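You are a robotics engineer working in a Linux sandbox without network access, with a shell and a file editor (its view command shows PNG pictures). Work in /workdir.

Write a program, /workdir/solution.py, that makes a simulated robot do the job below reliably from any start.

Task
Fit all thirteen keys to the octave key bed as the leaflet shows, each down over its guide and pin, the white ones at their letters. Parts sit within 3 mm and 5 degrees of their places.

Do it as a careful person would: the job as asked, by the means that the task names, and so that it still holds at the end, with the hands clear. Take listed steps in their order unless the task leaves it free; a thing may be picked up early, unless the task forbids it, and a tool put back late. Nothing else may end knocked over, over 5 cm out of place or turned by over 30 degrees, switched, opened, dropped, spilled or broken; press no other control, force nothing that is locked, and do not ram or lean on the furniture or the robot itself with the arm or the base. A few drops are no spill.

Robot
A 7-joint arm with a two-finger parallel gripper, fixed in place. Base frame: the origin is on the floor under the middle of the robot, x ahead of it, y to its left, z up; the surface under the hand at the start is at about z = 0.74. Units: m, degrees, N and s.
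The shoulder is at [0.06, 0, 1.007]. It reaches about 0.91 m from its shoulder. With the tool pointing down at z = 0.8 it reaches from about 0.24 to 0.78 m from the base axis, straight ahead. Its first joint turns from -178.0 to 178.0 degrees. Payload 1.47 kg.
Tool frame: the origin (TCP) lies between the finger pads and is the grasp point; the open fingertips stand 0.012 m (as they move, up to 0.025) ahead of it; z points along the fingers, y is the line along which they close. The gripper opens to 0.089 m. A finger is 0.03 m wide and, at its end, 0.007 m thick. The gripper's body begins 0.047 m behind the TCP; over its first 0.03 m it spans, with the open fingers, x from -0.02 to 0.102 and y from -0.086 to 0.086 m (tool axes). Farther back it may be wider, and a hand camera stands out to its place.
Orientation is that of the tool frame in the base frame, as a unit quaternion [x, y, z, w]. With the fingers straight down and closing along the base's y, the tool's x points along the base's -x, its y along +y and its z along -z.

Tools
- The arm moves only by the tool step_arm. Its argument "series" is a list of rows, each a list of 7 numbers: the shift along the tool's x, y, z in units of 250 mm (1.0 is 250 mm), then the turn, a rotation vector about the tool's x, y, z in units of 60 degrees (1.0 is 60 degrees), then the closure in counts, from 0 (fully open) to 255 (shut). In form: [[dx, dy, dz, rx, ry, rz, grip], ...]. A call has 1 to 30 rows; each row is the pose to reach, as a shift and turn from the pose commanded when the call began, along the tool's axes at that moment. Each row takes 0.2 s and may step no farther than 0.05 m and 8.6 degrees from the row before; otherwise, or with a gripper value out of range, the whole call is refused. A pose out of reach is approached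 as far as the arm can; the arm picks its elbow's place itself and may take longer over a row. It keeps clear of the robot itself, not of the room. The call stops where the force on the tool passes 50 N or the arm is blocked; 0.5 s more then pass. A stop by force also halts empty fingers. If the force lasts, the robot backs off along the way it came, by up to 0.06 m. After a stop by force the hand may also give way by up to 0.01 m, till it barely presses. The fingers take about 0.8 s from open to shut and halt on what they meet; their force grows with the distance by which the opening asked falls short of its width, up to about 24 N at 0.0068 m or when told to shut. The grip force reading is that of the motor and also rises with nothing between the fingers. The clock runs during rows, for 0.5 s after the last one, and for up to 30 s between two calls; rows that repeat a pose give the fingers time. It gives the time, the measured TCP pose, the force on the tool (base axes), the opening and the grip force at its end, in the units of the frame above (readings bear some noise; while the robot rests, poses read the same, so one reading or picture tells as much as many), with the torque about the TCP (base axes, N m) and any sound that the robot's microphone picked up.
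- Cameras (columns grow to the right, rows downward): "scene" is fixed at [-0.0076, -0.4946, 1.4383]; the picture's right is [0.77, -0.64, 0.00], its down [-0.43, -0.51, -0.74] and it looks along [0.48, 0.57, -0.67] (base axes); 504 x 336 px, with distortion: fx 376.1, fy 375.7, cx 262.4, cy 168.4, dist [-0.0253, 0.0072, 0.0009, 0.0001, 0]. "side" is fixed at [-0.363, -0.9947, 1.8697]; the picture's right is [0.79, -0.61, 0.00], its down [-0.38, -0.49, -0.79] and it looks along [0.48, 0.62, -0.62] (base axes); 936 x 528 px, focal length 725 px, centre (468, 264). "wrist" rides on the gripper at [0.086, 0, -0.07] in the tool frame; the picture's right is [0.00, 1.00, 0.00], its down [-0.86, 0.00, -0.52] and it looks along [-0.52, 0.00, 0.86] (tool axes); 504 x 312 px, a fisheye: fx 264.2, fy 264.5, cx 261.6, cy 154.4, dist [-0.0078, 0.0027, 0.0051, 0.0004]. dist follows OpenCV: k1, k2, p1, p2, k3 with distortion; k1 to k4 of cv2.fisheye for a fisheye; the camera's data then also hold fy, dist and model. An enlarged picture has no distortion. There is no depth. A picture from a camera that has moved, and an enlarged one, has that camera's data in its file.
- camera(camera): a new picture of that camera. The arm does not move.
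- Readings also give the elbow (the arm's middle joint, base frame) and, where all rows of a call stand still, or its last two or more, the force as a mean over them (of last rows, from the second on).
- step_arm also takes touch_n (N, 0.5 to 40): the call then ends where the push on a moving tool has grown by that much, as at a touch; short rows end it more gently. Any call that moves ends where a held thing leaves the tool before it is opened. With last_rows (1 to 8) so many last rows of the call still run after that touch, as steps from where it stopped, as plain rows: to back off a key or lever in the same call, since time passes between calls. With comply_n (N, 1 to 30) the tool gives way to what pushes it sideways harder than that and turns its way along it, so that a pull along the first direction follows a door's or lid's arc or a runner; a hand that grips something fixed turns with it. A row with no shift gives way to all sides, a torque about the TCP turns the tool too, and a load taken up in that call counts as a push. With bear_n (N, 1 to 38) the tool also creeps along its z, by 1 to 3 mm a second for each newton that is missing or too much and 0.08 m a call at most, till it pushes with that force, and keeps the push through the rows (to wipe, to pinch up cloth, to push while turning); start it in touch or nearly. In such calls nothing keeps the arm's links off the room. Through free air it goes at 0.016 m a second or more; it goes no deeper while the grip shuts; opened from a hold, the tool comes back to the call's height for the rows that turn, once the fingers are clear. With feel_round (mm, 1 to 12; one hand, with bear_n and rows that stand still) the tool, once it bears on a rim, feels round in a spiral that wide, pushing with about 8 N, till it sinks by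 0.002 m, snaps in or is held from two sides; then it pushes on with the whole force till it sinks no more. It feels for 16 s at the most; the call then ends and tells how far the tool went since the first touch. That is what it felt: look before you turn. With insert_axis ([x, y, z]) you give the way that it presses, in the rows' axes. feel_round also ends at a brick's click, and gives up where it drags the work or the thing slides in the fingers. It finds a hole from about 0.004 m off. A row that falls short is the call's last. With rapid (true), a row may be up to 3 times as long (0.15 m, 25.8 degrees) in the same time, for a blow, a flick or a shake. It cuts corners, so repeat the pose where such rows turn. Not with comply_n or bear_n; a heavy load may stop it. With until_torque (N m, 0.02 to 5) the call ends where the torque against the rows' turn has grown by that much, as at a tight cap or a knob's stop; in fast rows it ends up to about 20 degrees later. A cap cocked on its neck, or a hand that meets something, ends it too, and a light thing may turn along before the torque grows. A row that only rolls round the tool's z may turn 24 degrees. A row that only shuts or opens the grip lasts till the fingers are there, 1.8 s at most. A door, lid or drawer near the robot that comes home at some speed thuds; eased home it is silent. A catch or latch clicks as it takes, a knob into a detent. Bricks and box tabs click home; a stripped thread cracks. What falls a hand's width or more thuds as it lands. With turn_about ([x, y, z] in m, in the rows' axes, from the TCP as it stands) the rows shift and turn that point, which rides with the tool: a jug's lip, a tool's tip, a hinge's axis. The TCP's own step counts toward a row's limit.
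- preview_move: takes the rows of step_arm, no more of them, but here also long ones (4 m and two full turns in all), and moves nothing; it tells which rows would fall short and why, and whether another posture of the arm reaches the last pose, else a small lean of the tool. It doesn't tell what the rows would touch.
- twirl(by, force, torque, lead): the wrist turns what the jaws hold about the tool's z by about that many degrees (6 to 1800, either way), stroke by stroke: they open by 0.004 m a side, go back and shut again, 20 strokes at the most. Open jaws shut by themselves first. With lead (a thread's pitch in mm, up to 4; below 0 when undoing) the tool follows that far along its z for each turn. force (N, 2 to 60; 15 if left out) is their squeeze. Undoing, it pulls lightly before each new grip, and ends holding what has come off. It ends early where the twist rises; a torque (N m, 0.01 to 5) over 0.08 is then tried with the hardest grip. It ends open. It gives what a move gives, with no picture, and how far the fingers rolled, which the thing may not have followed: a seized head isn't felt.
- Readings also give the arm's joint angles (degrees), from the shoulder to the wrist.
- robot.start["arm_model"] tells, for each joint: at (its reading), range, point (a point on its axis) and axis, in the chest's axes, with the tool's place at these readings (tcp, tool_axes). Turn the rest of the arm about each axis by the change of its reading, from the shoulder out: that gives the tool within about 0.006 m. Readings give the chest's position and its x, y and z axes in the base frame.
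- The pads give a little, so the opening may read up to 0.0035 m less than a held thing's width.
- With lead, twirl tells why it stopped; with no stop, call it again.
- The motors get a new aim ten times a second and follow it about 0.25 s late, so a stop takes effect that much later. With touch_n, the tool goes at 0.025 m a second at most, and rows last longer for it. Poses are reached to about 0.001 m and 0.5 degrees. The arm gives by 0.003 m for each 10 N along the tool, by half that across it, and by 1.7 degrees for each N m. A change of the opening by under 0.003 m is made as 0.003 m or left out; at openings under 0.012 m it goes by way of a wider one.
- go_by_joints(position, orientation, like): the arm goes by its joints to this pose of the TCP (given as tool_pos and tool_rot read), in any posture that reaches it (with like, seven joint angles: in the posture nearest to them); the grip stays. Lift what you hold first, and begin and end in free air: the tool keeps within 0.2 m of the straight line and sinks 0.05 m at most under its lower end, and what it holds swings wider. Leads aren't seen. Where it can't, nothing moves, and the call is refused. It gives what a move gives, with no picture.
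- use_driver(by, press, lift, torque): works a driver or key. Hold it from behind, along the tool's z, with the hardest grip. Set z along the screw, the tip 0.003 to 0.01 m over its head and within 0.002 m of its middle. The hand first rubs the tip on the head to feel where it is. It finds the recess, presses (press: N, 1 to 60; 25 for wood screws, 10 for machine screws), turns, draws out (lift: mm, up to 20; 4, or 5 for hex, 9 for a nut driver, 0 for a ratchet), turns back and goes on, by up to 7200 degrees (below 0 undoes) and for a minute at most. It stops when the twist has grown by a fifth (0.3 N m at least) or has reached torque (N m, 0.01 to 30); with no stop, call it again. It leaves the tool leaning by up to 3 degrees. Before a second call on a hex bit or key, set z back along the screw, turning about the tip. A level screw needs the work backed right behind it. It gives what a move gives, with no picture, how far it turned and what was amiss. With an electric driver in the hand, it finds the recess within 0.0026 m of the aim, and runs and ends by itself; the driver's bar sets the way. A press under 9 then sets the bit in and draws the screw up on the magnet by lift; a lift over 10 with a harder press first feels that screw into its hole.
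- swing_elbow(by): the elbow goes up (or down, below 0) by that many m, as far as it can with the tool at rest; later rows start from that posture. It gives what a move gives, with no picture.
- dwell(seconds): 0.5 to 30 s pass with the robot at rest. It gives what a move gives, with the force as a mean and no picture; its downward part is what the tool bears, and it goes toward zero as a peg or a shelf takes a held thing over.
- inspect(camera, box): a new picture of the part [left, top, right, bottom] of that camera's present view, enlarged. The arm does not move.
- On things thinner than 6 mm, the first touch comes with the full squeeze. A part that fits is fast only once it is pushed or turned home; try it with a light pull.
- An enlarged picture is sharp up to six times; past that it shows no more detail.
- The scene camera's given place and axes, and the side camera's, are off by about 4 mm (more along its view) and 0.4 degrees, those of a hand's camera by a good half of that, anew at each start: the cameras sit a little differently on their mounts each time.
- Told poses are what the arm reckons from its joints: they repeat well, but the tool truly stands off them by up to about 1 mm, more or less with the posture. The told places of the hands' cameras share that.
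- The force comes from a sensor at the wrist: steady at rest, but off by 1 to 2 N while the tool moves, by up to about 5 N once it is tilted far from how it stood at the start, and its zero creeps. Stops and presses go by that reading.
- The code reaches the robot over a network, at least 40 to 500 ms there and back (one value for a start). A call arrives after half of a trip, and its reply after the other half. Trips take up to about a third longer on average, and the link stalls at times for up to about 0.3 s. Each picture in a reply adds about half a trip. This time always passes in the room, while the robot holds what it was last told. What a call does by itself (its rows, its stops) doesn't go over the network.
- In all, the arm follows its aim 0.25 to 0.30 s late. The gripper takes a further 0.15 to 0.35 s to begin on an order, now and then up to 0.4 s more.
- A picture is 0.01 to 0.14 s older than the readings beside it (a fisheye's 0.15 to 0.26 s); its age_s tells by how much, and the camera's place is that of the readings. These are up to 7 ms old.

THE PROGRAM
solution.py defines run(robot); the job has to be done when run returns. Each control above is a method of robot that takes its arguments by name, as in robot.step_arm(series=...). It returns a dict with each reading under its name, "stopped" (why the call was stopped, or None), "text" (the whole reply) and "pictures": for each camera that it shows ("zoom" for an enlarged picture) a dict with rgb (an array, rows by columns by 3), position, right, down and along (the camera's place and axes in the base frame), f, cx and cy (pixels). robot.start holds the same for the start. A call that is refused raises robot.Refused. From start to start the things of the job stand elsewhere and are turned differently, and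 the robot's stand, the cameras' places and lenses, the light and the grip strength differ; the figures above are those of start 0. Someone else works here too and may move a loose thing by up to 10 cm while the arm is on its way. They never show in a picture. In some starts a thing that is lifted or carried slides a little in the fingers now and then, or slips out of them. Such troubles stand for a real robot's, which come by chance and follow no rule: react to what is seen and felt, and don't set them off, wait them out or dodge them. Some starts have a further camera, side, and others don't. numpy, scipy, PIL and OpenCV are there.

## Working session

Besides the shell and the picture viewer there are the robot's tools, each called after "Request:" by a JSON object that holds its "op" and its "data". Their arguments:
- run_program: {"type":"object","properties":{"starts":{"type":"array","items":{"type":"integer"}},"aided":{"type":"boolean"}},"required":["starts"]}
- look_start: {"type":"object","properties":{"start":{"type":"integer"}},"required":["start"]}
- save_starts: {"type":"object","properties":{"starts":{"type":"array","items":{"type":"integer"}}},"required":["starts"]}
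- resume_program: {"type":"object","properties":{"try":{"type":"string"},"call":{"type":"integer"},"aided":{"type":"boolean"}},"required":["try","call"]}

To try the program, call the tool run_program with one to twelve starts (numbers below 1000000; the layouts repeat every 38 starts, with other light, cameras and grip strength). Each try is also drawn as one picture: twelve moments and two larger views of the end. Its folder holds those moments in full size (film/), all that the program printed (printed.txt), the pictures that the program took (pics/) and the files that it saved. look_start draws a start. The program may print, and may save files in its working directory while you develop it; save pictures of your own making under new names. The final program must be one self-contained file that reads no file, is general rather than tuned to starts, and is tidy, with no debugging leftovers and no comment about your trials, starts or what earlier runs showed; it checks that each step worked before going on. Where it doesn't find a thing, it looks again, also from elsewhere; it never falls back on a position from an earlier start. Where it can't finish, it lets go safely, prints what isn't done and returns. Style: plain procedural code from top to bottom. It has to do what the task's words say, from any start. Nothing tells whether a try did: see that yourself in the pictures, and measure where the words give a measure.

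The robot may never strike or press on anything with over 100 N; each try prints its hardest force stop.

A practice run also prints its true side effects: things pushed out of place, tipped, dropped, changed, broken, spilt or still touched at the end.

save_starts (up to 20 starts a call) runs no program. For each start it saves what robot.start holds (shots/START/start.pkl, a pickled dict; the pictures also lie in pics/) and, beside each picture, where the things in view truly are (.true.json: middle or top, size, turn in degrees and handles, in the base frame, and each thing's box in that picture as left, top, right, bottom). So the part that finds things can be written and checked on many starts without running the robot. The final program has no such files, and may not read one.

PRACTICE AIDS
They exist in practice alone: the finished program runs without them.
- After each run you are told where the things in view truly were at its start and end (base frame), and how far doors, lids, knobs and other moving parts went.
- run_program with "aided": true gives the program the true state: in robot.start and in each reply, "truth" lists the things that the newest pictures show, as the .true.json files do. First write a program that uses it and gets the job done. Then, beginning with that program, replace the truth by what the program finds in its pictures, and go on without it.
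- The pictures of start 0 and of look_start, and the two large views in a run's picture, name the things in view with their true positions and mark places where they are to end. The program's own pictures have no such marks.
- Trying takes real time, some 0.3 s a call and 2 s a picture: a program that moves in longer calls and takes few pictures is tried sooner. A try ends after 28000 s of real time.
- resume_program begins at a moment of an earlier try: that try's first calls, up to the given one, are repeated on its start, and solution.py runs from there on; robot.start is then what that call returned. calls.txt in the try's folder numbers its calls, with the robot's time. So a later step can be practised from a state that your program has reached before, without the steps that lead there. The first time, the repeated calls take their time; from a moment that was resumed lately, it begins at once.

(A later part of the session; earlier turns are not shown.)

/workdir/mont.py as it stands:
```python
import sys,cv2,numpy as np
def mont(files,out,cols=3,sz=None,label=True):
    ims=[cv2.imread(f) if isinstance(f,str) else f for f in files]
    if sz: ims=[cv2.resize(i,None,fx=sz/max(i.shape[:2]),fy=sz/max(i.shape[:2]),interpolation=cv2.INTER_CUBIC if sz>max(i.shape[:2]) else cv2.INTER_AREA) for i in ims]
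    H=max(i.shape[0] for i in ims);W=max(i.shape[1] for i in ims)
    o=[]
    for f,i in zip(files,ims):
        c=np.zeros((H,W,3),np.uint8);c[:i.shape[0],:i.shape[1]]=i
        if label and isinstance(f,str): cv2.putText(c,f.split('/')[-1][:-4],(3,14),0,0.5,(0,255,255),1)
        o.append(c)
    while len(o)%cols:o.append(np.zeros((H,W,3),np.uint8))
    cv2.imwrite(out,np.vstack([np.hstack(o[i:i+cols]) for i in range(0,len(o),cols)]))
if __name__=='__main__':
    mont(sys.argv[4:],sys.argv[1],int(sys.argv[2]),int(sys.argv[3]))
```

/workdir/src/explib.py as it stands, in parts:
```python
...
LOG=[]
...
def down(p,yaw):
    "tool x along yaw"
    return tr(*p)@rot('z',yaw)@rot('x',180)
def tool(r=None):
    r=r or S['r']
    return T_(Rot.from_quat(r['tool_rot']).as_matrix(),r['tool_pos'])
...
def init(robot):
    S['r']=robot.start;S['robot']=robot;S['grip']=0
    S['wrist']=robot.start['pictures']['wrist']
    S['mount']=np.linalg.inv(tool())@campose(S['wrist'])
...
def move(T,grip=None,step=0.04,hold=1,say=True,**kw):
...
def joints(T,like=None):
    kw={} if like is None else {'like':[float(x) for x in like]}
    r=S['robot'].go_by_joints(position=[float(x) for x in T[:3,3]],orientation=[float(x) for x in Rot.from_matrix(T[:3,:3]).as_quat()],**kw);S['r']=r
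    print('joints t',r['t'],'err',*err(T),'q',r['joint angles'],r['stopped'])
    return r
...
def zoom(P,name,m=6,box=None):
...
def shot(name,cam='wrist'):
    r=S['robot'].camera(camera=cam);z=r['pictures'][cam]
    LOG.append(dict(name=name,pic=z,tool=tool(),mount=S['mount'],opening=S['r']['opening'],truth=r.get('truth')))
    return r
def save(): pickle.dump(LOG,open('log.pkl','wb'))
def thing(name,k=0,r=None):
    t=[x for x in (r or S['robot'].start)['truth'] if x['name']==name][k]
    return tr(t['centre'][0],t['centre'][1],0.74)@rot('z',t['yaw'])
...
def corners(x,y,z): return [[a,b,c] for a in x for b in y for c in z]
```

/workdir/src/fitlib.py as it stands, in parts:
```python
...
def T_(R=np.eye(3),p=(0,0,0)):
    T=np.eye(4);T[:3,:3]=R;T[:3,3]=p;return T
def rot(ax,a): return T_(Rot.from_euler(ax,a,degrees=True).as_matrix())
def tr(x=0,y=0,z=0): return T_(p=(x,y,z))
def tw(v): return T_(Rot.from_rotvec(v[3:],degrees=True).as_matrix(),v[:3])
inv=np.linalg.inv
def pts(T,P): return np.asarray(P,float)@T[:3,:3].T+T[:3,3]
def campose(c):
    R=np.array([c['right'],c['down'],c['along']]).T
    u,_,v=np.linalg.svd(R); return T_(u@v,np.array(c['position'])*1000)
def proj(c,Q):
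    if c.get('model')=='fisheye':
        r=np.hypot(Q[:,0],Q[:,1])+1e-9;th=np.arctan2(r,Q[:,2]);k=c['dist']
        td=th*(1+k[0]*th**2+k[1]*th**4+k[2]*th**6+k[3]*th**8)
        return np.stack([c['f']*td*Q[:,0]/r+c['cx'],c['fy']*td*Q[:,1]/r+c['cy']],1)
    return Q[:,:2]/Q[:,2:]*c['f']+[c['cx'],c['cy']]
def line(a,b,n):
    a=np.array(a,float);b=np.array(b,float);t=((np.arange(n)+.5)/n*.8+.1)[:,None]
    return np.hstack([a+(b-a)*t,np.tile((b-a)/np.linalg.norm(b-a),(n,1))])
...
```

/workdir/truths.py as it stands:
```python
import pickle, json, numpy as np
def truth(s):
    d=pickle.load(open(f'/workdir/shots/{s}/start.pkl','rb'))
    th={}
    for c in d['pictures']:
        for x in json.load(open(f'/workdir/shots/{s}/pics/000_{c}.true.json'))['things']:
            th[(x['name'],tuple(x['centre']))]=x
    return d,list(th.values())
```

View /workdir/tmp/m.png

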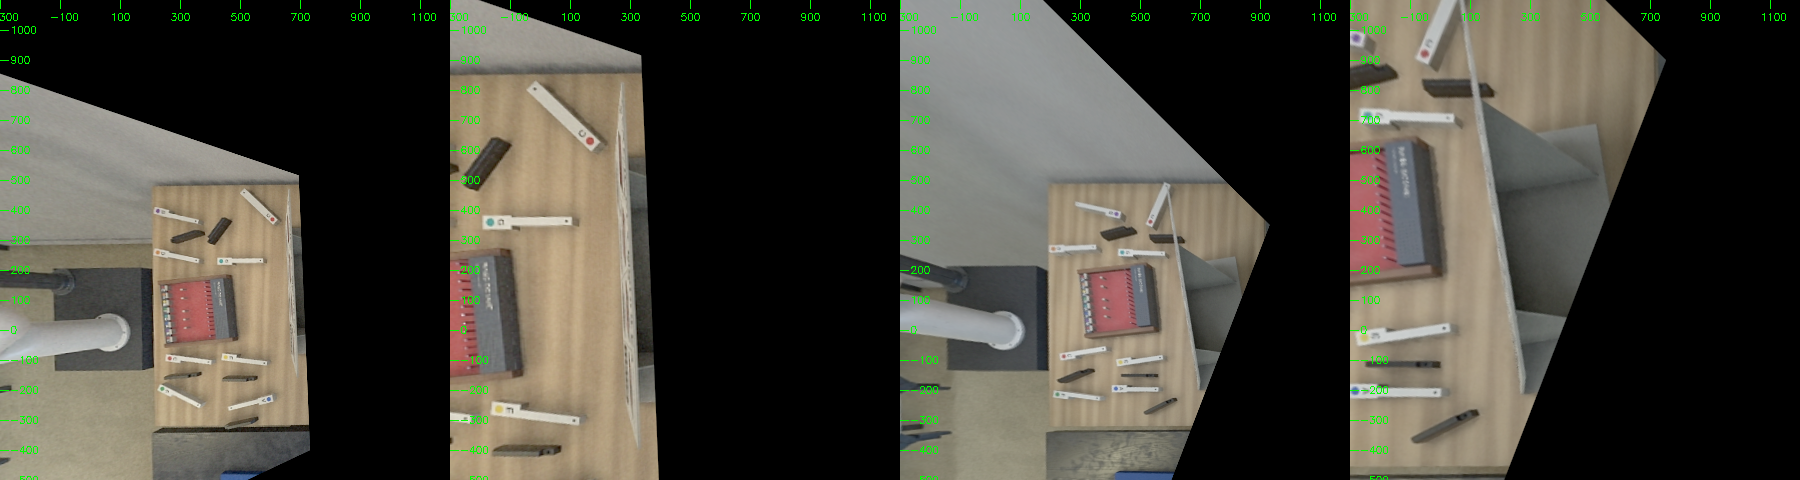

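```bash
cd /workdir; cat > /tmp/h.py <<'E'
import sys; sys.path.insert(0,'/workdir'); sys.path.insert(0,'/workdir/src')
from fitlib import *
from truths import truth
A=[];Lf=[]
for s in range(38):
    d,th=truth(s)
    bed=[x for x in th if 'bed' in x['name']][0];b=np.array(bed['centre'][:2])*1000
    az=np.degrees(np.arctan2(b[1],b[0]-60));a=bed['yaw']+90*np.round((az-bed['yaw'])/90)
    F=inv(tr(*b)@rot('z',a))
    for k in th:
        if k['name'].endswith(' key'):
            K=tr(*(np.array(k['centre'])*1000))@rot('z',k['yaw']);l=k['size'][1]*500
            A+=list(pts(F@K,[[0,-l,0],[0,l,0]])[:,:2])
        if 'leaflet' in k['name']: Lf.append([s,*pts(F,np.array(k['centre'])*1000)[:2],(k['yaw']+90-a),a-az])
A=np.array(A);print(A.min(0),A.max(0),np.percentile(A,[1,99],axis=0));print(np.round(Lf))
E
python3 /tmp/h.py
cat > /tmp/e.py <<'E'
def run(robot):
    init(robot)
    B=thing('octave key bed');b=B[:3,3]
    az=np.degrees(np.arctan2(b[1],b[0]-.06));y=np.degrees(np.arctan2(B[1,0],B[0,0]));a=y+90*np.round((az-y)/90)
    F=tr(*b)@rot('z',a)
    p=tool()[:3,3].copy();p[2]=1.13
    move(T_(tool()[:3,:3],p),say=False)
    for i,(u,v) in enumerate([(0,0),(-.1,-.23),(.13,-.23),(.13,.23),(-.1,.23)]):
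        c=pts(F,[[u-.06,v,0]])[0]
        azc=np.degrees(np.arctan2(c[1],c[0]-.06))
        T=down((c[0],c[1],1.11),a)@rot('y',31)
        if i==0:
            joints(down((c[0],c[1],1.13),a),[azc,0,0,90,0,90,0])
        move(T)
        shot(f'over{i}')
        zoom(None,f'survey{i}',box=[135,5,388,250])
    if abs(robot.start['tool_pos'][0]-0.4545)<1e-4:
        sc=campose(robot.start['pictures']['scene']);c=robot.start['pictures']['scene']
        p=np.array([0.42,-0.33,1.02]);v=np.degrees(np.arctan2(p[1]-sc[1,3],p[0]-sc[0,3]))
        for j,(yaw,g) in enumerate(((v-90,170),(v,170),(v,0))):
            move(down(p,yaw)@(rot('x',-35) if j==0 else rot('y',-35)),grip=g,hold=5)
            Q=pts(np.linalg.inv(sc)@tool(),corners((-.06,.12),(-.09,.09),(-.25,.03)))
            uv=Q[:,:2]/Q[:,2:]*c['f']+[c['cx'],c['cy']]
            box=[int(x) for x in np.clip(np.r_[uv.min(0),uv.max(0)],0,[504,336,504,336])]
            r=robot.inspect(camera='scene',box=box)
            LOG.append(dict(name=f'hand{j}',pic=r['pictures']['zoom'],tool=tool()))
        for rows in ([[0,0,0.1,0,0,0,0]],[[0,0,0.1,0,0,0,0],[2,0,0.1,0,0,0,0]],[[0,0,0,0,0,2,0],[0,0,0,0,0,4,0],[0,0,0,0,0,5,0]]):
            r=robot.preview_move(series=rows);print(r)
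    save()
E
cat src/explib.py /tmp/e.py > solution.py
```

```text
[-313.81508113 -410.04219162] [401.98857714 420.02852809] [[-263.1526655  -385.33143326]
 [ 271.54831926  382.0641757 ]]
[[   1.  333.   13.    6.  -20.]
 [   5.  314.  -19.    7.   -1.]
 [  10.  302.   32.   -9.   -1.]
 [  11.  348.    3.   -2.   15.]
 [  13.  313.   11.   -2.    2.]
 [  16.  270.   -5.  -10.   -5.]
 [  18.  271.  -34.  -15.    8.]
 [  28.  332.  -11.    3.  -20.]
 [  32.  316.   92.   -1.  -20.]
 [  36.  281.  -99.    3.   -0.]
 [  37.  327. -109.   -3.  -22.]]
```

Request:
{"op": "run_program", "data": {"starts": [5,22,31,35], "aided": true}}

```text
start 5: the program ran to its end; ended at 36 s after 26 calls; force stops 0; side effects: none; picture: runs/008_start5/film.png
truly, at the start (base frame, m): octave key bed middle [0.498, 0.022, 0.762], turned -88.0 degrees; low c note key middle [0.308, -0.1, 0.75], turned 180.0 degrees; d note key middle [0.322, 0.071, 0.75], turned -173.0 degrees; e note key middle [0.557, -0.132, 0.75], turned -100.0 degrees; f note key middle [0.371, -0.246, 0.75], turned -95.0 degrees; g note key middle [0.491, 0.213, 0.75], turned -91.0 degrees; a note key middle [0.565, -0.236, 0.75], turned -83.0 degrees; b note key middle [0.428, 0.342, 0.75], turned -92.0 degrees; high c note key middle [0.637, 0.305, 0.75], turned -86.0 degrees; sharp key middle [0.549, 0.26, 0.755], turned -95.0 degrees; sharp key middle [0.345, 0.277, 0.755], turned 127.0 degrees; sharp key middle [0.578, -0.189, 0.755], turned -95.0 degrees; sharp key middle [0.64, -0.306, 0.755], turned -116.0 degrees; sharp key middle [0.359, -0.201, 0.755], turned -90.0 degrees; key module leaflet middle [0.812, 0.014, 0.873], turned -81.0 degrees
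truly, at the end (base frame, m): octave key bed middle [0.498, 0.022, 0.762], turned -88.0 degrees; low c note key middle [0.308, -0.1, 0.75], turned 180.0 degrees; d note key middle [0.322, 0.071, 0.75], turned -173.0 degrees; e note key middle [0.557, -0.132, 0.75], turned -100.0 degrees; f note key middle [0.371, -0.246, 0.75], turned -95.0 degrees; g note key middle [0.491, 0.213, 0.75], turned -91.0 degrees; a note key middle [0.565, -0.236, 0.75], turned -83.0 degrees; b note key middle [0.428, 0.342, 0.75], turned -92.0 degrees; high c note key middle [0.637, 0.305, 0.75], turned -86.0 degrees; sharp key middle [0.549, 0.26, 0.755], turned -95.0 degrees; sharp key middle [0.345, 0.277, 0.755], turned 127.0 degrees; sharp key middle [0.578, -0.189, 0.755], turned -95.0 degrees; sharp key middle [0.64, -0.306, 0.755], turned -116.0 degrees; sharp key middle [0.359, -0.201, 0.755], turned -90.0 degrees; notebook cover middle [0.597, -0.593, 0.767], turned to -0.0 degrees (shut 0.0, open 178.0); blue notebook middle [0.597, -0.592, 0.758], turned -92.0 degrees
truly, parts that move: notebook cover turns from 0 (shut) to 178 (open) degrees: -0 at the start, -0 to -0 on the way, -0 at the end
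0, 'tilt': 0, 'foot_top_z': [0.75, 0.765]}], 'pictures': {}}
{'stopped': None, 'text': 'every row is in reach', 'every row is in reach': '', 'truth': [{'name': 'octave key bed', 'centre': [0.498, 0.022, 0.762], 'size': [0.219, 0.223, 0.045], 'yaw': -88.0, 'tilt': 0, 'foot_top_z': [0.74, 0.785]}, {'name': 'low c note key', 'centre': [0.308, -0.1, 0.75], 'size': [0.023, 0.15, 0.02], 'yaw': 180.0, 'tilt': 0, 'foot_top_z': [0.74, 0.76]}, {'name': 'd note key', 'centre': [0.322, 0.071, 0.75], 'size': [0.023, 0.15, 0.02], 'yaw': -173.0, 'tilt': 0, 'foot_top_z': [0.74, 0.76]}, {'name': 'e note key', 'centre': [0.557, -0.132, 0.75], 'size': [0.023, 0.15, 0.02], 'yaw': -100.0, 'tilt': 0, 'foot_top_z': [0.74, 0.76]}, {'name': 'f note key', 'centre': [0.371, -0.246, 0.75], 'size': [0.023, 0.15, 0.02], 'yaw': -95.0, 'tilt': 0, 'foot_top_z': [0.74, 0.76]}, {'name': 'g note key', 'centre': [0.491, 0.213, 0.75], 'size': [0.023, 0.15, 0.02], 'yaw': -91.0, 'tilt': 0, 'foot_top_z': [0.74, 0.76]}, {'name': 'a note key', 'centre': [0.565, -0.236, 0.75], 'size': [0.023, 0.15, 0.02], 'yaw': -83.0, 'tilt': 0, 'foot_top_z': [0.74, 0.76]}, {'name': 'b note key', 'centre': [0.428, 0.342, 0.75], 'size': [0.023, 0.15, 0.02], 'yaw': -92.0, 'tilt': 0, 'foot_top_z': [0.74, 0.76]}, {'name': 'high c note key', 'centre': [0.637, 0.305, 0.75], 'size': [0.023, 0.15, 0.02], 'yaw': -86.0, 'tilt': 0, 'foot_top_z': [0.74, 0.76]}, {'name': 'sharp key', 'centre': [0.549, 0.26, 0.755], 'size': [0.012, 0.101, 0.031], 'yaw': -95.0, 'tilt': 0, 'foot_top_z': [0.74, 0.771]}, {'name': 'sharp key', 'centre': [0.345, 0.277, 0.755], 'size': [0.012, 0.101, 0.031], 'yaw': 127.0, 'tilt': 0, 'foot_top_z': [0.74, 0.771]}, {'name': 'sharp key', 'centre': [0.578, -0.189, 0.755], 'size': [0.012, 0.101, 0.031], 'yaw': -95.0, 'tilt':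 0, 'foot_top_z': [0.74, 0.771]}, {'name': 'sharp key', 'centre': [0.64, -0.306, 0.755], 'size': [0.012, 0.101, 0.031], 'yaw': -116.0, 'tilt': 0, 'foot_top_z': [0.74, 0.771]}, {'name': 'sharp key', 'centre': [0.359, -0.201, 0.755], 'size': [0.012, 0.101, 0.031], 'yaw': -90.0, 'tilt': 0, 'foot_top_z': [0.74, 0.771]}, {'name': 'notebook cover', 'centre': [0.597, -0.593, 0.767], 'handles': [[0.595, -0.666, 0.767]], 'moves': 'turns', 'axis': [-1.0, 0.03, 0.0], 'pivot': [0.599, -0.519, 0.767], 'now': -0.0, 'shut_open': [0.0, 178.0]}, {'name': 'blue notebook', 'centre': [0.597, -0.592, 0.758], 'size': [0.148, 0.21, 0.016], 'yaw': -92.0, 'tilt': 0, 'foot_top_z': [0.75, 0.765]}], 'pictures': {}}

start 22: the program ran to its end; ended at 25 s after 17 calls; force stops 0; side effects: none; picture: runs/008_start22/film.png
truly, at the start (base frame, m): octave key bed middle [0.449, 0.09, 0.762], turned -84.0 degrees; low c note key middle [0.335, -0.079, 0.75], turned -81.0 degrees; d note key middle [0.304, 0.262, 0.75], turned -88.0 degrees; e note key middle [0.518, -0.099, 0.75], turned -81.0 degrees; f note key middle [0.314, -0.22, 0.75], turned -98.0 degrees; g note key middle [0.526, 0.244, 0.75], turned -92.0 degrees; a note key middle [0.503, -0.194, 0.75], turned -91.0 degrees; b note key middle [0.386, 0.385, 0.75], turned 77.0 degrees; high c note key middle [0.581, 0.403, 0.75], turned -24.0 degrees; sharp key middle [0.604, 0.294, 0.755], turned -90.0 degrees; sharp key middle [0.448, 0.313, 0.755], turned -76.0 degrees; sharp key middle [0.513, -0.151, 0.755], turned -90.0 degrees; sharp key middle [0.58, -0.252, 0.755], turned -63.0 degrees; sharp key middle [0.307, -0.151, 0.755], turned -68.0 degrees
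truly, at the end (base frame, m): octave key bed middle [0.449, 0.09, 0.762], turned -84.0 degrees; low c note key middle [0.335, -0.079, 0.75], turned -81.0 degrees; d note key middle [0.304, 0.262, 0.75], turned -88.0 degrees; e note key middle [0.518, -0.099, 0.75], turned -81.0 degrees; f note key middle [0.314, -0.22, 0.75], turned -98.0 degrees; g note key middle [0.526, 0.244, 0.75], turned -92.0 degrees; a note key middle [0.503, -0.194, 0.75], turned -91.0 degrees; b note key middle [0.386, 0.385, 0.75], turned 77.0 degrees; high c note key middle [0.581, 0.403, 0.75], turned -24.0 degrees; sharp key middle [0.604, 0.294, 0.755], turned -90.0 degrees; sharp key middle [0.448, 0.313, 0.755], turned -76.0 degrees; sharp key middle [0.513, -0.151, 0.755], turned -90.0 degrees; sharp key middle [0.58, -0.252, 0.755], turned -63.0 degrees; sharp key middle [0.307, -0.151, 0.755], turned -68.0 degrees
joints t 5.4 err [-0.19 -0.39  0.  ] [-0.13  0.22 -0.07] q [13.4, -25.5, 0.8, 114.7, 0.2, 90.6, 8.0] None
move t 7.4 err [ 0.27  0.53 -0.42] [-0.08 -0.23 -0.09] q [12.8, -51.7, 3.2, 145.5, -2.8, 55.9, 10.4] F [-0.1, 0.0, 0.2] op 0.0889 0.1 None
survey0 [135, 5, 388, 250] 424.8 252.0 312.7 (504, 504, 3)
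move t 11.2 err [-1.41  0.16  0.91] [0.04 0.03 0.3 ] q [4.0, -67.0, -29.3, 144.4, -16.8, 69.3, -19.7] F [0.1, 0.3, 0.0] op 0.0889 0.1 None
survey1 [135, 5, 388, 250] 424.8 252.0 312.7 (504, 504, 3)
move t 14.8 err [ 0.88 -1.13  0.41] [ 0.02 -0.09 -0.06] q [26.9, -22.6, -39.8, 121.9, -5.3, 46.4, -17.9] F [0.0, -0.1, 0.1] op 0.0889 0.1 None
survey2 [135, 5, 388, 250] 424.8 252.0 312.7 (504, 504, 3)
move t 19.6 err [-1.21 -0.51 -0.96] [ 0.02  0.02 -0.06] q [30.6, -6.9, 11.8, 111.1, -21.0, 52.0, 46.1] F [-0.1, 0.1, 0.3] op 0.0889 0.1 None
survey3 [135, 5, 388, 250] 424.8 252.0 312.7 (504, 504, 3)
move t 23.3 err [ 0.67  0.27 -0.07] [ 0.16  0.03 -0.14] q [42.3, -38.7, 21.0, 133.7, -13.3, 65.1, 58.7] F [0.4, 0.2, 0.1] op 0.0889 0.0 None
survey4 [135, 5, 388, 250] 424.8 252.0 312.7 (504, 504, 3)

start 31: the program ran to its end; ended at 19 s after 17 calls; force stops 0; side effects: none; picture: runs/008_start31/film.png
truly, at the start (base frame, m): octave key bed middle [0.388, 0.441, 0.762], turned -47.0 degrees; low c note key middle [0.435, 0.249, 0.75], turned -33.0 degrees; d note key middle [0.198, 0.479, 0.75], turned 143.0 degrees; e note key middle [0.555, 0.379, 0.75], turned -55.0 degrees; f note key middle [0.524, 0.149, 0.75], turned -72.0 degrees; g note key middle [0.325, 0.613, 0.75], turned -49.0 degrees; a note key middle [0.648, 0.317, 0.75], turned -48.0 degrees; b note key middle [0.108, 0.608, 0.75], turned -66.0 degrees; high c note key middle [0.358, 0.792, 0.75], turned 156.0 degrees; sharp key middle [0.272, 0.677, 0.755], turned -27.0 degrees; sharp key middle [0.134, 0.529, 0.755], turned -63.0 degrees; sharp key middle [0.584, 0.337, 0.755], turned -42.0 degrees; sharp key middle [0.701, 0.284, 0.755], turned -19.0 degrees; sharp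 key middle [0.479, 0.213, 0.755], turned -55.0 degrees
truly, at the end (base frame, m): octave key bed middle [0.388, 0.441, 0.762], turned -47.0 degrees; low c note key middle [0.435, 0.249, 0.75], turned -33.0 degrees; d note key middle [0.198, 0.479, 0.75], turned 143.0 degrees; e note key middle [0.555, 0.379, 0.75], turned -55.0 degrees; f note key middle [0.524, 0.149, 0.75], turned -72.0 degrees; g note key middle [0.325, 0.613, 0.75], turned -49.0 degrees; a note key middle [0.648, 0.317, 0.75], turned -48.0 degrees; b note key middle [0.108, 0.608, 0.75], turned -66.0 degrees; high c note key middle [0.358, 0.792, 0.75], turned 156.0 degrees; sharp key middle [0.272, 0.677, 0.755], turned -27.0 degrees; sharp key middle [0.134, 0.529, 0.755], turned -63.0 degrees; sharp key middle [0.584, 0.337, 0.755], turned -42.0 degrees; sharp key middle [0.701, 0.284, 0.755], turned -19.0 degrees; sharp key middle [0.479, 0.213, 0.755], turned -55.0 degrees
joints t 5.1 err [-0.28  0.12  0.2 ] [-0.04  0.11  0.18] q [64.2, 4.0, -10.1, 85.5, 0.7, 90.5, 11.3] None
move t 6.8 err [ 0.84 -0.49  0.5 ] [-0.01 -0.11 -0.23] q [63.5, -19.6, -5.5, 124.7, -13.3, 45.5, 21.5] F [0.2, 0.1, -0.3] op 0.0889 0.1 None
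survey0 [135, 5, 388, 250] 424.8 252.0 312.7 (504, 504, 3)
move t 9.6 err [-1.58 -0.   -0.13] [-0.09  0.14  0.12] q [56.6, -43.6, -28.5, 137.4, -15.9, 52.0, -6.6] F [0.1, 0.2, 0.0] op 0.0889 0.1 None
survey1 [135, 5, 388, 250] 424.8 252.0 312.7 (504, 504, 3)
move t 12.1 err [-0.09 -0.38  0.42] [ 0.03 -0.45  0.09] q [68.7, 8.8, -43.0, 96.9, 18.7, 48.1, -24.4] F [-0.4, 0.2, -0.3] op 0.0889 0.0 None
survey2 [135, 5, 388, 250] 424.8 252.0 312.7 (504, 504, 3)
move t 15.8 err [-0.82  0.05 -0.96] [ 0.02  0.05 -0.11] q [96.5, 25.7, -28.5, 73.5, -3.8, 56.3, 31.6] F [0.1, 0.4, 0.1] op 0.0889 0.1 None
survey3 [135, 5, 388, 250] 424.8 252.0 312.7 (504, 504, 3)
move t 18.4 err [-0.28  0.27  0.18] [0.12 0.34 0.03] q [119.2, -12.9, -23.3, 114.6, -34.0, 61.1, 65.0] F [0.1, -0.1, 0.0] op 0.0889 0.0 None
survey4 [135, 5, 388, 250] 424.8 252.0 312.7 (504, 504, 3)

start 35: the program ran to its end; ended at 21 s after 17 calls; force stops 0; side effects: none; picture: runs/008_start35/film.png
truly, at the start (base frame, m): octave key bed middle [0.462, 0.152, 0.762], turned -90.0 degrees; low c note key middle [0.367, -0.014, 0.75], turned -103.0 degrees; d note key middle [0.375, 0.317, 0.75], turned -91.0 degrees; e note key middle [0.598, -0.003, 0.75], turned -88.0 degrees; f note key middle [0.369, -0.196, 0.75], turned -111.0 degrees; g note key middle [0.55, 0.303, 0.75], turned -81.0 degrees; a note key middle [0.561, -0.156, 0.75], turned -88.0 degrees; b note key middle [0.49, 0.431, 0.75], turned -65.0 degrees; high c note key middle [0.789, 0.357, 0.75], turned -89.0 degrees; sharp key middle [0.514, 0.354, 0.755], turned -93.0 degrees; sharp key middle [0.343, 0.373, 0.755], turned -100.0 degrees; sharp key middle [0.571, -0.099, 0.755], turned 88.0 degrees; sharp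 key middle [0.74, -0.19, 0.755], turned 92.0 degrees; sharp key middle [0.444, -0.101, 0.755], turned 87.0 degrees
truly, at the end (base frame, m): octave key bed middle [0.462, 0.152, 0.762], turned -90.0 degrees; low c note key middle [0.367, -0.014, 0.75], turned -103.0 degrees; d note key middle [0.375, 0.317, 0.75], turned -91.0 degrees; e note key middle [0.598, -0.003, 0.75], turned -88.0 degrees; f note key middle [0.369, -0.196, 0.75], turned -111.0 degrees; g note key middle [0.55, 0.303, 0.75], turned -81.0 degrees; a note key middle [0.561, -0.156, 0.75], turned -88.0 degrees; b note key middle [0.49, 0.431, 0.75], turned -65.0 degrees; high c note key middle [0.789, 0.357, 0.75], turned -89.0 degrees; sharp key middle [0.514, 0.354, 0.755], turned -93.0 degrees; sharp key middle [0.343, 0.373, 0.755], turned -100.0 degrees; sharp key middle [0.571, -0.099, 0.755], turned 88.0 degrees; sharp key middle [0.74, -0.19, 0.755], turned 92.0 degrees; sharp key middle [0.444, -0.101, 0.755], turned 87.0 degrees
joints t 5.5 err [-0.1 -0.1  0.2] [ 0.11 -0.11 -0.11] q [9.1, -19.3, 11.6, 109.1, 4.0, 89.9, 20.0] None
move t 7.2 err [0.17 0.1  0.1 ] [-0.36 -0.04  0.02] q [9.5, -43.8, 16.4, 139.9, -1.6, 54.3, 25.1] F [-0.4, 0.7, 0.2] op 0.0888 0.0 None
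survey0 [135, 5, 388, 250] 424.8 252.0 312.7 (504, 504, 3)
move t 10.4 err [-0.7  -0.    0.98] [ 0.25 -0.04 -0.05] q [3.8, -74.2, -15.5, 150.9, -13.0, 71.4, -4.1] F [-0.4, 0.8, 0.5] op 0.0888 0.0 None
survey1 [135, 5, 388, 250] 424.8 252.0 312.7 (504, 504, 3)
move t 13.3 err [ 1.36  0.6  -0.7 ] [ 0.14  0.1  -0.08] q [15.7, -24.5, -23.2, 127.1, -7.2, 44.8, -4.5] F [-0.5, 0.8, 0.3] op 0.0888 0.1 None
survey2 [135, 5, 388, 250] 424.8 252.0 312.7 (504, 504, 3)
move t 17.4 err [ 0.55 -0.3   1.61] [-0.12 -0.15  0.44] q [26.7, 8.9, 21.3, 92.6, -29.7, 60.3, 58.2] F [-0.4, 0.4, 0.1] op 0.0888 0.2 None
survey3 [135, 5, 388, 250] 424.8 252.0 312.7 (504, 504, 3)
move t 20.4 err [-0.84  1.5   0.43] [ 0.06  0.32 -0.22] q [38.7, -18.4, 27.6, 117.8, -21.9, 66.7, 72.5] F [-0.3, 0.6, 0.4] op 0.0888 0.1 None
survey4 [135, 5, 388, 250] 424.8 252.0 312.7 (504, 504, 3)
```

```bash
cd /workdir; grep -o "^{'stopped.\{0,420\}" runs/008_start5/printed.txt | sed "s/'truth.*//"; cat > /tmp/h.py <<'E'
import sys; sys.path.insert(0,'/workdir'); sys.path.insert(0,'/workdir/src')
from fitlib import *
from mont import mont
d={l['name']:l for l in pickle.load(open('runs/008_start5/log.pkl','rb'))}
def rectify(nm,ax,u0,u1,sc=1.6):
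    p=d[nm]['pic'];T=d[nm]['tool'].copy();T[:3,3]*=1000
    U,V=np.meshgrid(np.arange(u0,u1,1/sc),np.arange(-260,40,1/sc))
    P=np.zeros(U.shape+(3,));P[...,ax]=U;P[...,2]=V
    uv=proj(p,pts(inv(campose(p))@T,P.reshape(-1,3))).reshape(U.shape+(2,)).astype('f4')
    im=np.uint8(255*(cv2.remap(p['rgb'][:,:,::-1],uv[...,0],uv[...,1],cv2.INTER_CUBIC)/255.)**.6)
    for x in range(u0,u1,20):u=int((x-u0)*sc);cv2.line(im,(u,470),(u,480),(0,255,0));cv2.putText(im,str(x),(u-10,466),0,.3,(0,255,0))
    for x in range(-260,40,20):u=int((x+260)*sc);cv2.line(im,(0,u),(8,u),(0,255,0));cv2.putText(im,str(x),(10,u+3),0,.33,(0,255,0))
    print(np.round(pts(inv(T),campose(p)[:3,3])))
    return im
mont([rectify('hand0',0,-120,160),rectify('hand1',1,-140,140),rectify('hand2',1,-140,140)],'tmp/m.png',3)
d={l['name']:l for l in pickle.load(open('runs/008_start35/log.pkl','rb'))}
mont([d[k]['pic']['rgb'][:,:,::-1] for k in ('over0','survey2','survey3')],'tmp/m2.png',3)
E
python3 /tmp/h.py
```

```text
{'stopped': None, 'text': 'every row is in reach', 'every row is in reach': '', 
{'stopped': None, 'text': 'every row is in reach', 'every row is in reach': '', 
{'stopped': None, 'text': 'every row is in reach', 'every row is in reach': '', 
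[  -2.  540. -167.]
[-540.    2. -164.]
[-539.    0. -167.]
```

View /workdir/tmp/m.png

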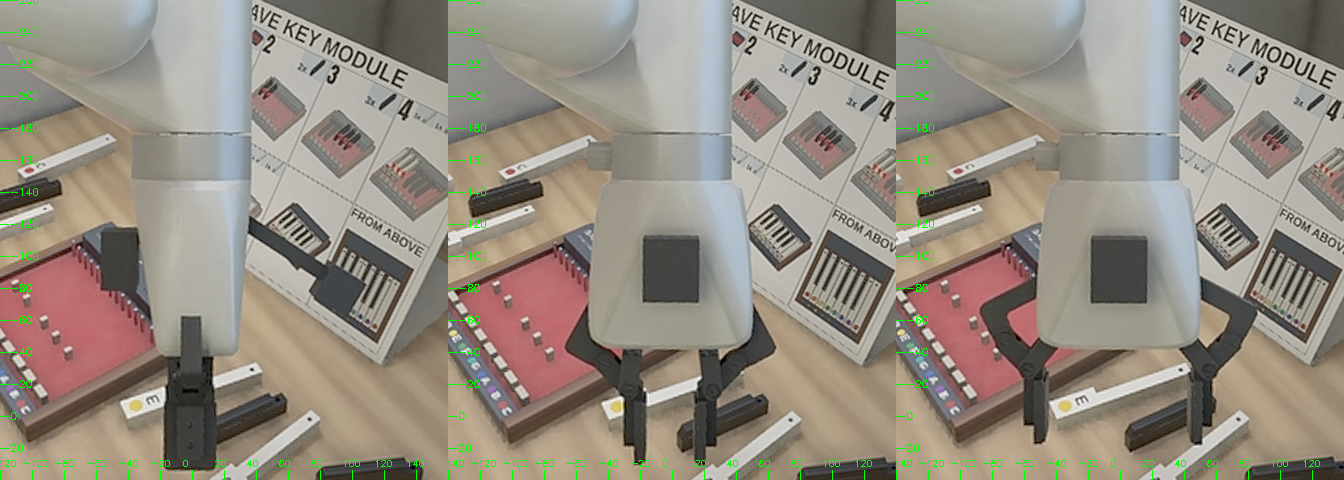

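View /workdir/tmp/m2.png

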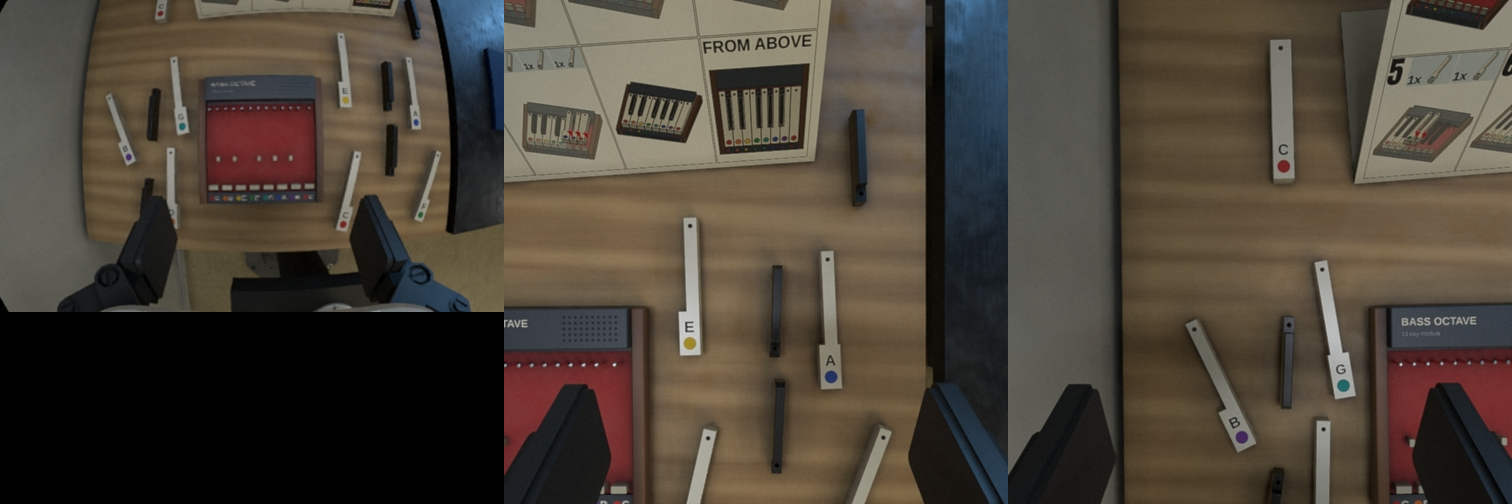

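```bash
cd /workdir; cat > /tmp/h.py <<'E'
import sys; sys.path.insert(0,'/workdir'); sys.path.insert(0,'/workdir/src')
from fitlib import *
from mont import mont
from truths import truth
def rectify(p,T,u0,u1,v0,v1,sc,H=np.eye(4),tick=50):
    U,V=np.meshgrid(np.arange(u0,u1,1/sc),np.arange(v1,v0,-1/sc))
    P=np.stack([U,V,0*U],-1)
    uv=proj(p,pts(inv(campose(p)@H)@T,P.reshape(-1,3))).reshape(U.shape+(2,)).astype('f4')
    im=np.uint8(255*(cv2.remap(p['rgb'][:,:,::-1],uv[...,0],uv[...,1],cv2.INTER_CUBIC)/255.)**.7)
    for x in range(-300,300,tick):u=int((x-u0)*sc);cv2.line(im,(u,0),(u,8),(0,255,0));cv2.putText(im,str(x),(u-10,18),0,.3,(0,255,0))
    for x in range(-300,400,tick):u=int((v1-x)*sc);cv2.line(im,(0,u),(8,u),(0,255,0));cv2.putText(im,str(x),(10,u+3),0,.33,(0,255,0))
    return im
d={l['name']:l for l in pickle.load(open('runs/008_start5/log.pkl','rb'))}
H=tw([0.64,-2.1,-5.27,-0.07,0.03,0.08])
T=tr(812,14,740)@rot('z',-81)@tr(0,-96.5,0)@rot('x',62)
s5,_=truth(5);s1,_=truth(1)
T1=tr(580,637,740)@rot('z',-46)@tr(0,-96.5,0)@rot('x',62)
mont([rectify(d['over2']['pic'],T,-240,240,-20,330,1,H),rectify(s5['pictures']['scene'],T,-240,240,-20,330,1),rectify(s1['pictures']['side'],T1,-240,240,-20,330,1)],'tmp/m.png',3)
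# heights of the remaining bed lines
d={l['name']:l for l in pickle.load(open('runs/005_start5/log.pkl','rb'))}
B=tr(498,22,740)@rot('z',-88)@tr(.1,.53)@rot('z',.02)
def scan(nm,mk,us,zs):
    tot=np.zeros((len(us),len(zs)))
    for i in range(10):
        p=d[f'bed{i}']['pic'];C=inv(campose(p)@H)@B
        I=np.sqrt(cv2.GaussianBlur(p['rgb'].astype('f4'),(0,0),.7)+25);g=np.sqrt((cv2.Sobel(I,-1,1,0)**2+cv2.Sobel(I,-1,0,1)**2).sum(-1))/8
        g=g/(g+.3)
        for a,u in enumerate(us):
            for b,z in enumerate(zs):
                uv=proj(p,pts(C,mk(u,z)[:,:3]));tot[a,b]+=map_coordinates(g,[uv[:,1],uv[:,0]],order=1).mean()/10
    from scipy.ndimage import maximum_filter
    pk=np.argwhere(tot==maximum_filter(tot,7));pk=sorted(pk,key=lambda k:-tot[tuple(k)])[:5]
    print(nm,[(float(us[a]),float(zs[b]),round(float(tot[a,b]),2)) for a,b in pk])
zs=np.arange(0,46,.5)
scan('cheek R',lambda u,z:line((u,-110,z),(u,60,z),20),np.arange(90,113,.25),zs)
scan('cheek L',lambda u,z:line((-u,-110,z),(-u,60,z),20),np.arange(90,113,.25),zs)
scan('rear',lambda u,z:line((-88,u,z),(88,u,z),20),np.arange(58,72,.25),zs)
scan('cheek back',lambda u,z:np.vstack([line((-109,u,z),(-97,u,z),6),line((109,u,z),(97,u,z),6)]),np.arange(105,115,.25),zs)
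scan('cheek front',lambda u,z:np.vstack([line((-109,-u,z),(-97,-u,z),6),line((109,-u,z),(97,-u,z),6)]),np.arange(105,115,.25),zs)
scan('guide foot',lambda u,z:np.vstack([line(((i-3.5)*23.571-8,u,z),((i-3.5)*23.571+8,u,z),4) for i in range(8)]),np.arange(-79,-76,.25),zs)
E
python3 /tmp/h.py
```

```text
cheek R [(96.75, 28.0, 0.82), (95.5, 20.0, 0.8), (109.0, 29.5, 0.66), (91.5, 32.0, 0.64), (92.5, 38.5, 0.61)]
cheek L [(96.5, 28.0, 0.8), (109.75, 28.5, 0.75), (95.5, 20.0, 0.72), (94.25, 23.0, 0.7), (90.5, 33.5, 0.56)]
rear [(68.5, 40.5, 0.77), (63.0, 25.5, 0.7), (68.0, 19.0, 0.64), (70.5, 17.0, 0.55), (64.25, 45.5, 0.55)]
cheek back [(110.0, 30.0, 0.65), (114.75, 10.5, 0.53), (114.25, 4.5, 0.51), (107.0, 12.5, 0.5), (108.0, 0.0, 0.5)]
cheek front [(112.25, 28.5, 0.75), (112.25, 0.0, 0.6), (110.75, 1.0, 0.59), (112.25, 8.5, 0.58), (114.0, 6.5, 0.58)]
guide foot [(-77.5, 34.5, 0.89), (-76.25, 23.0, 0.62), (-79.0, 42.5, 0.61), (-78.75, 18.5, 0.6), (-76.25, 43.5, 0.56)]
```

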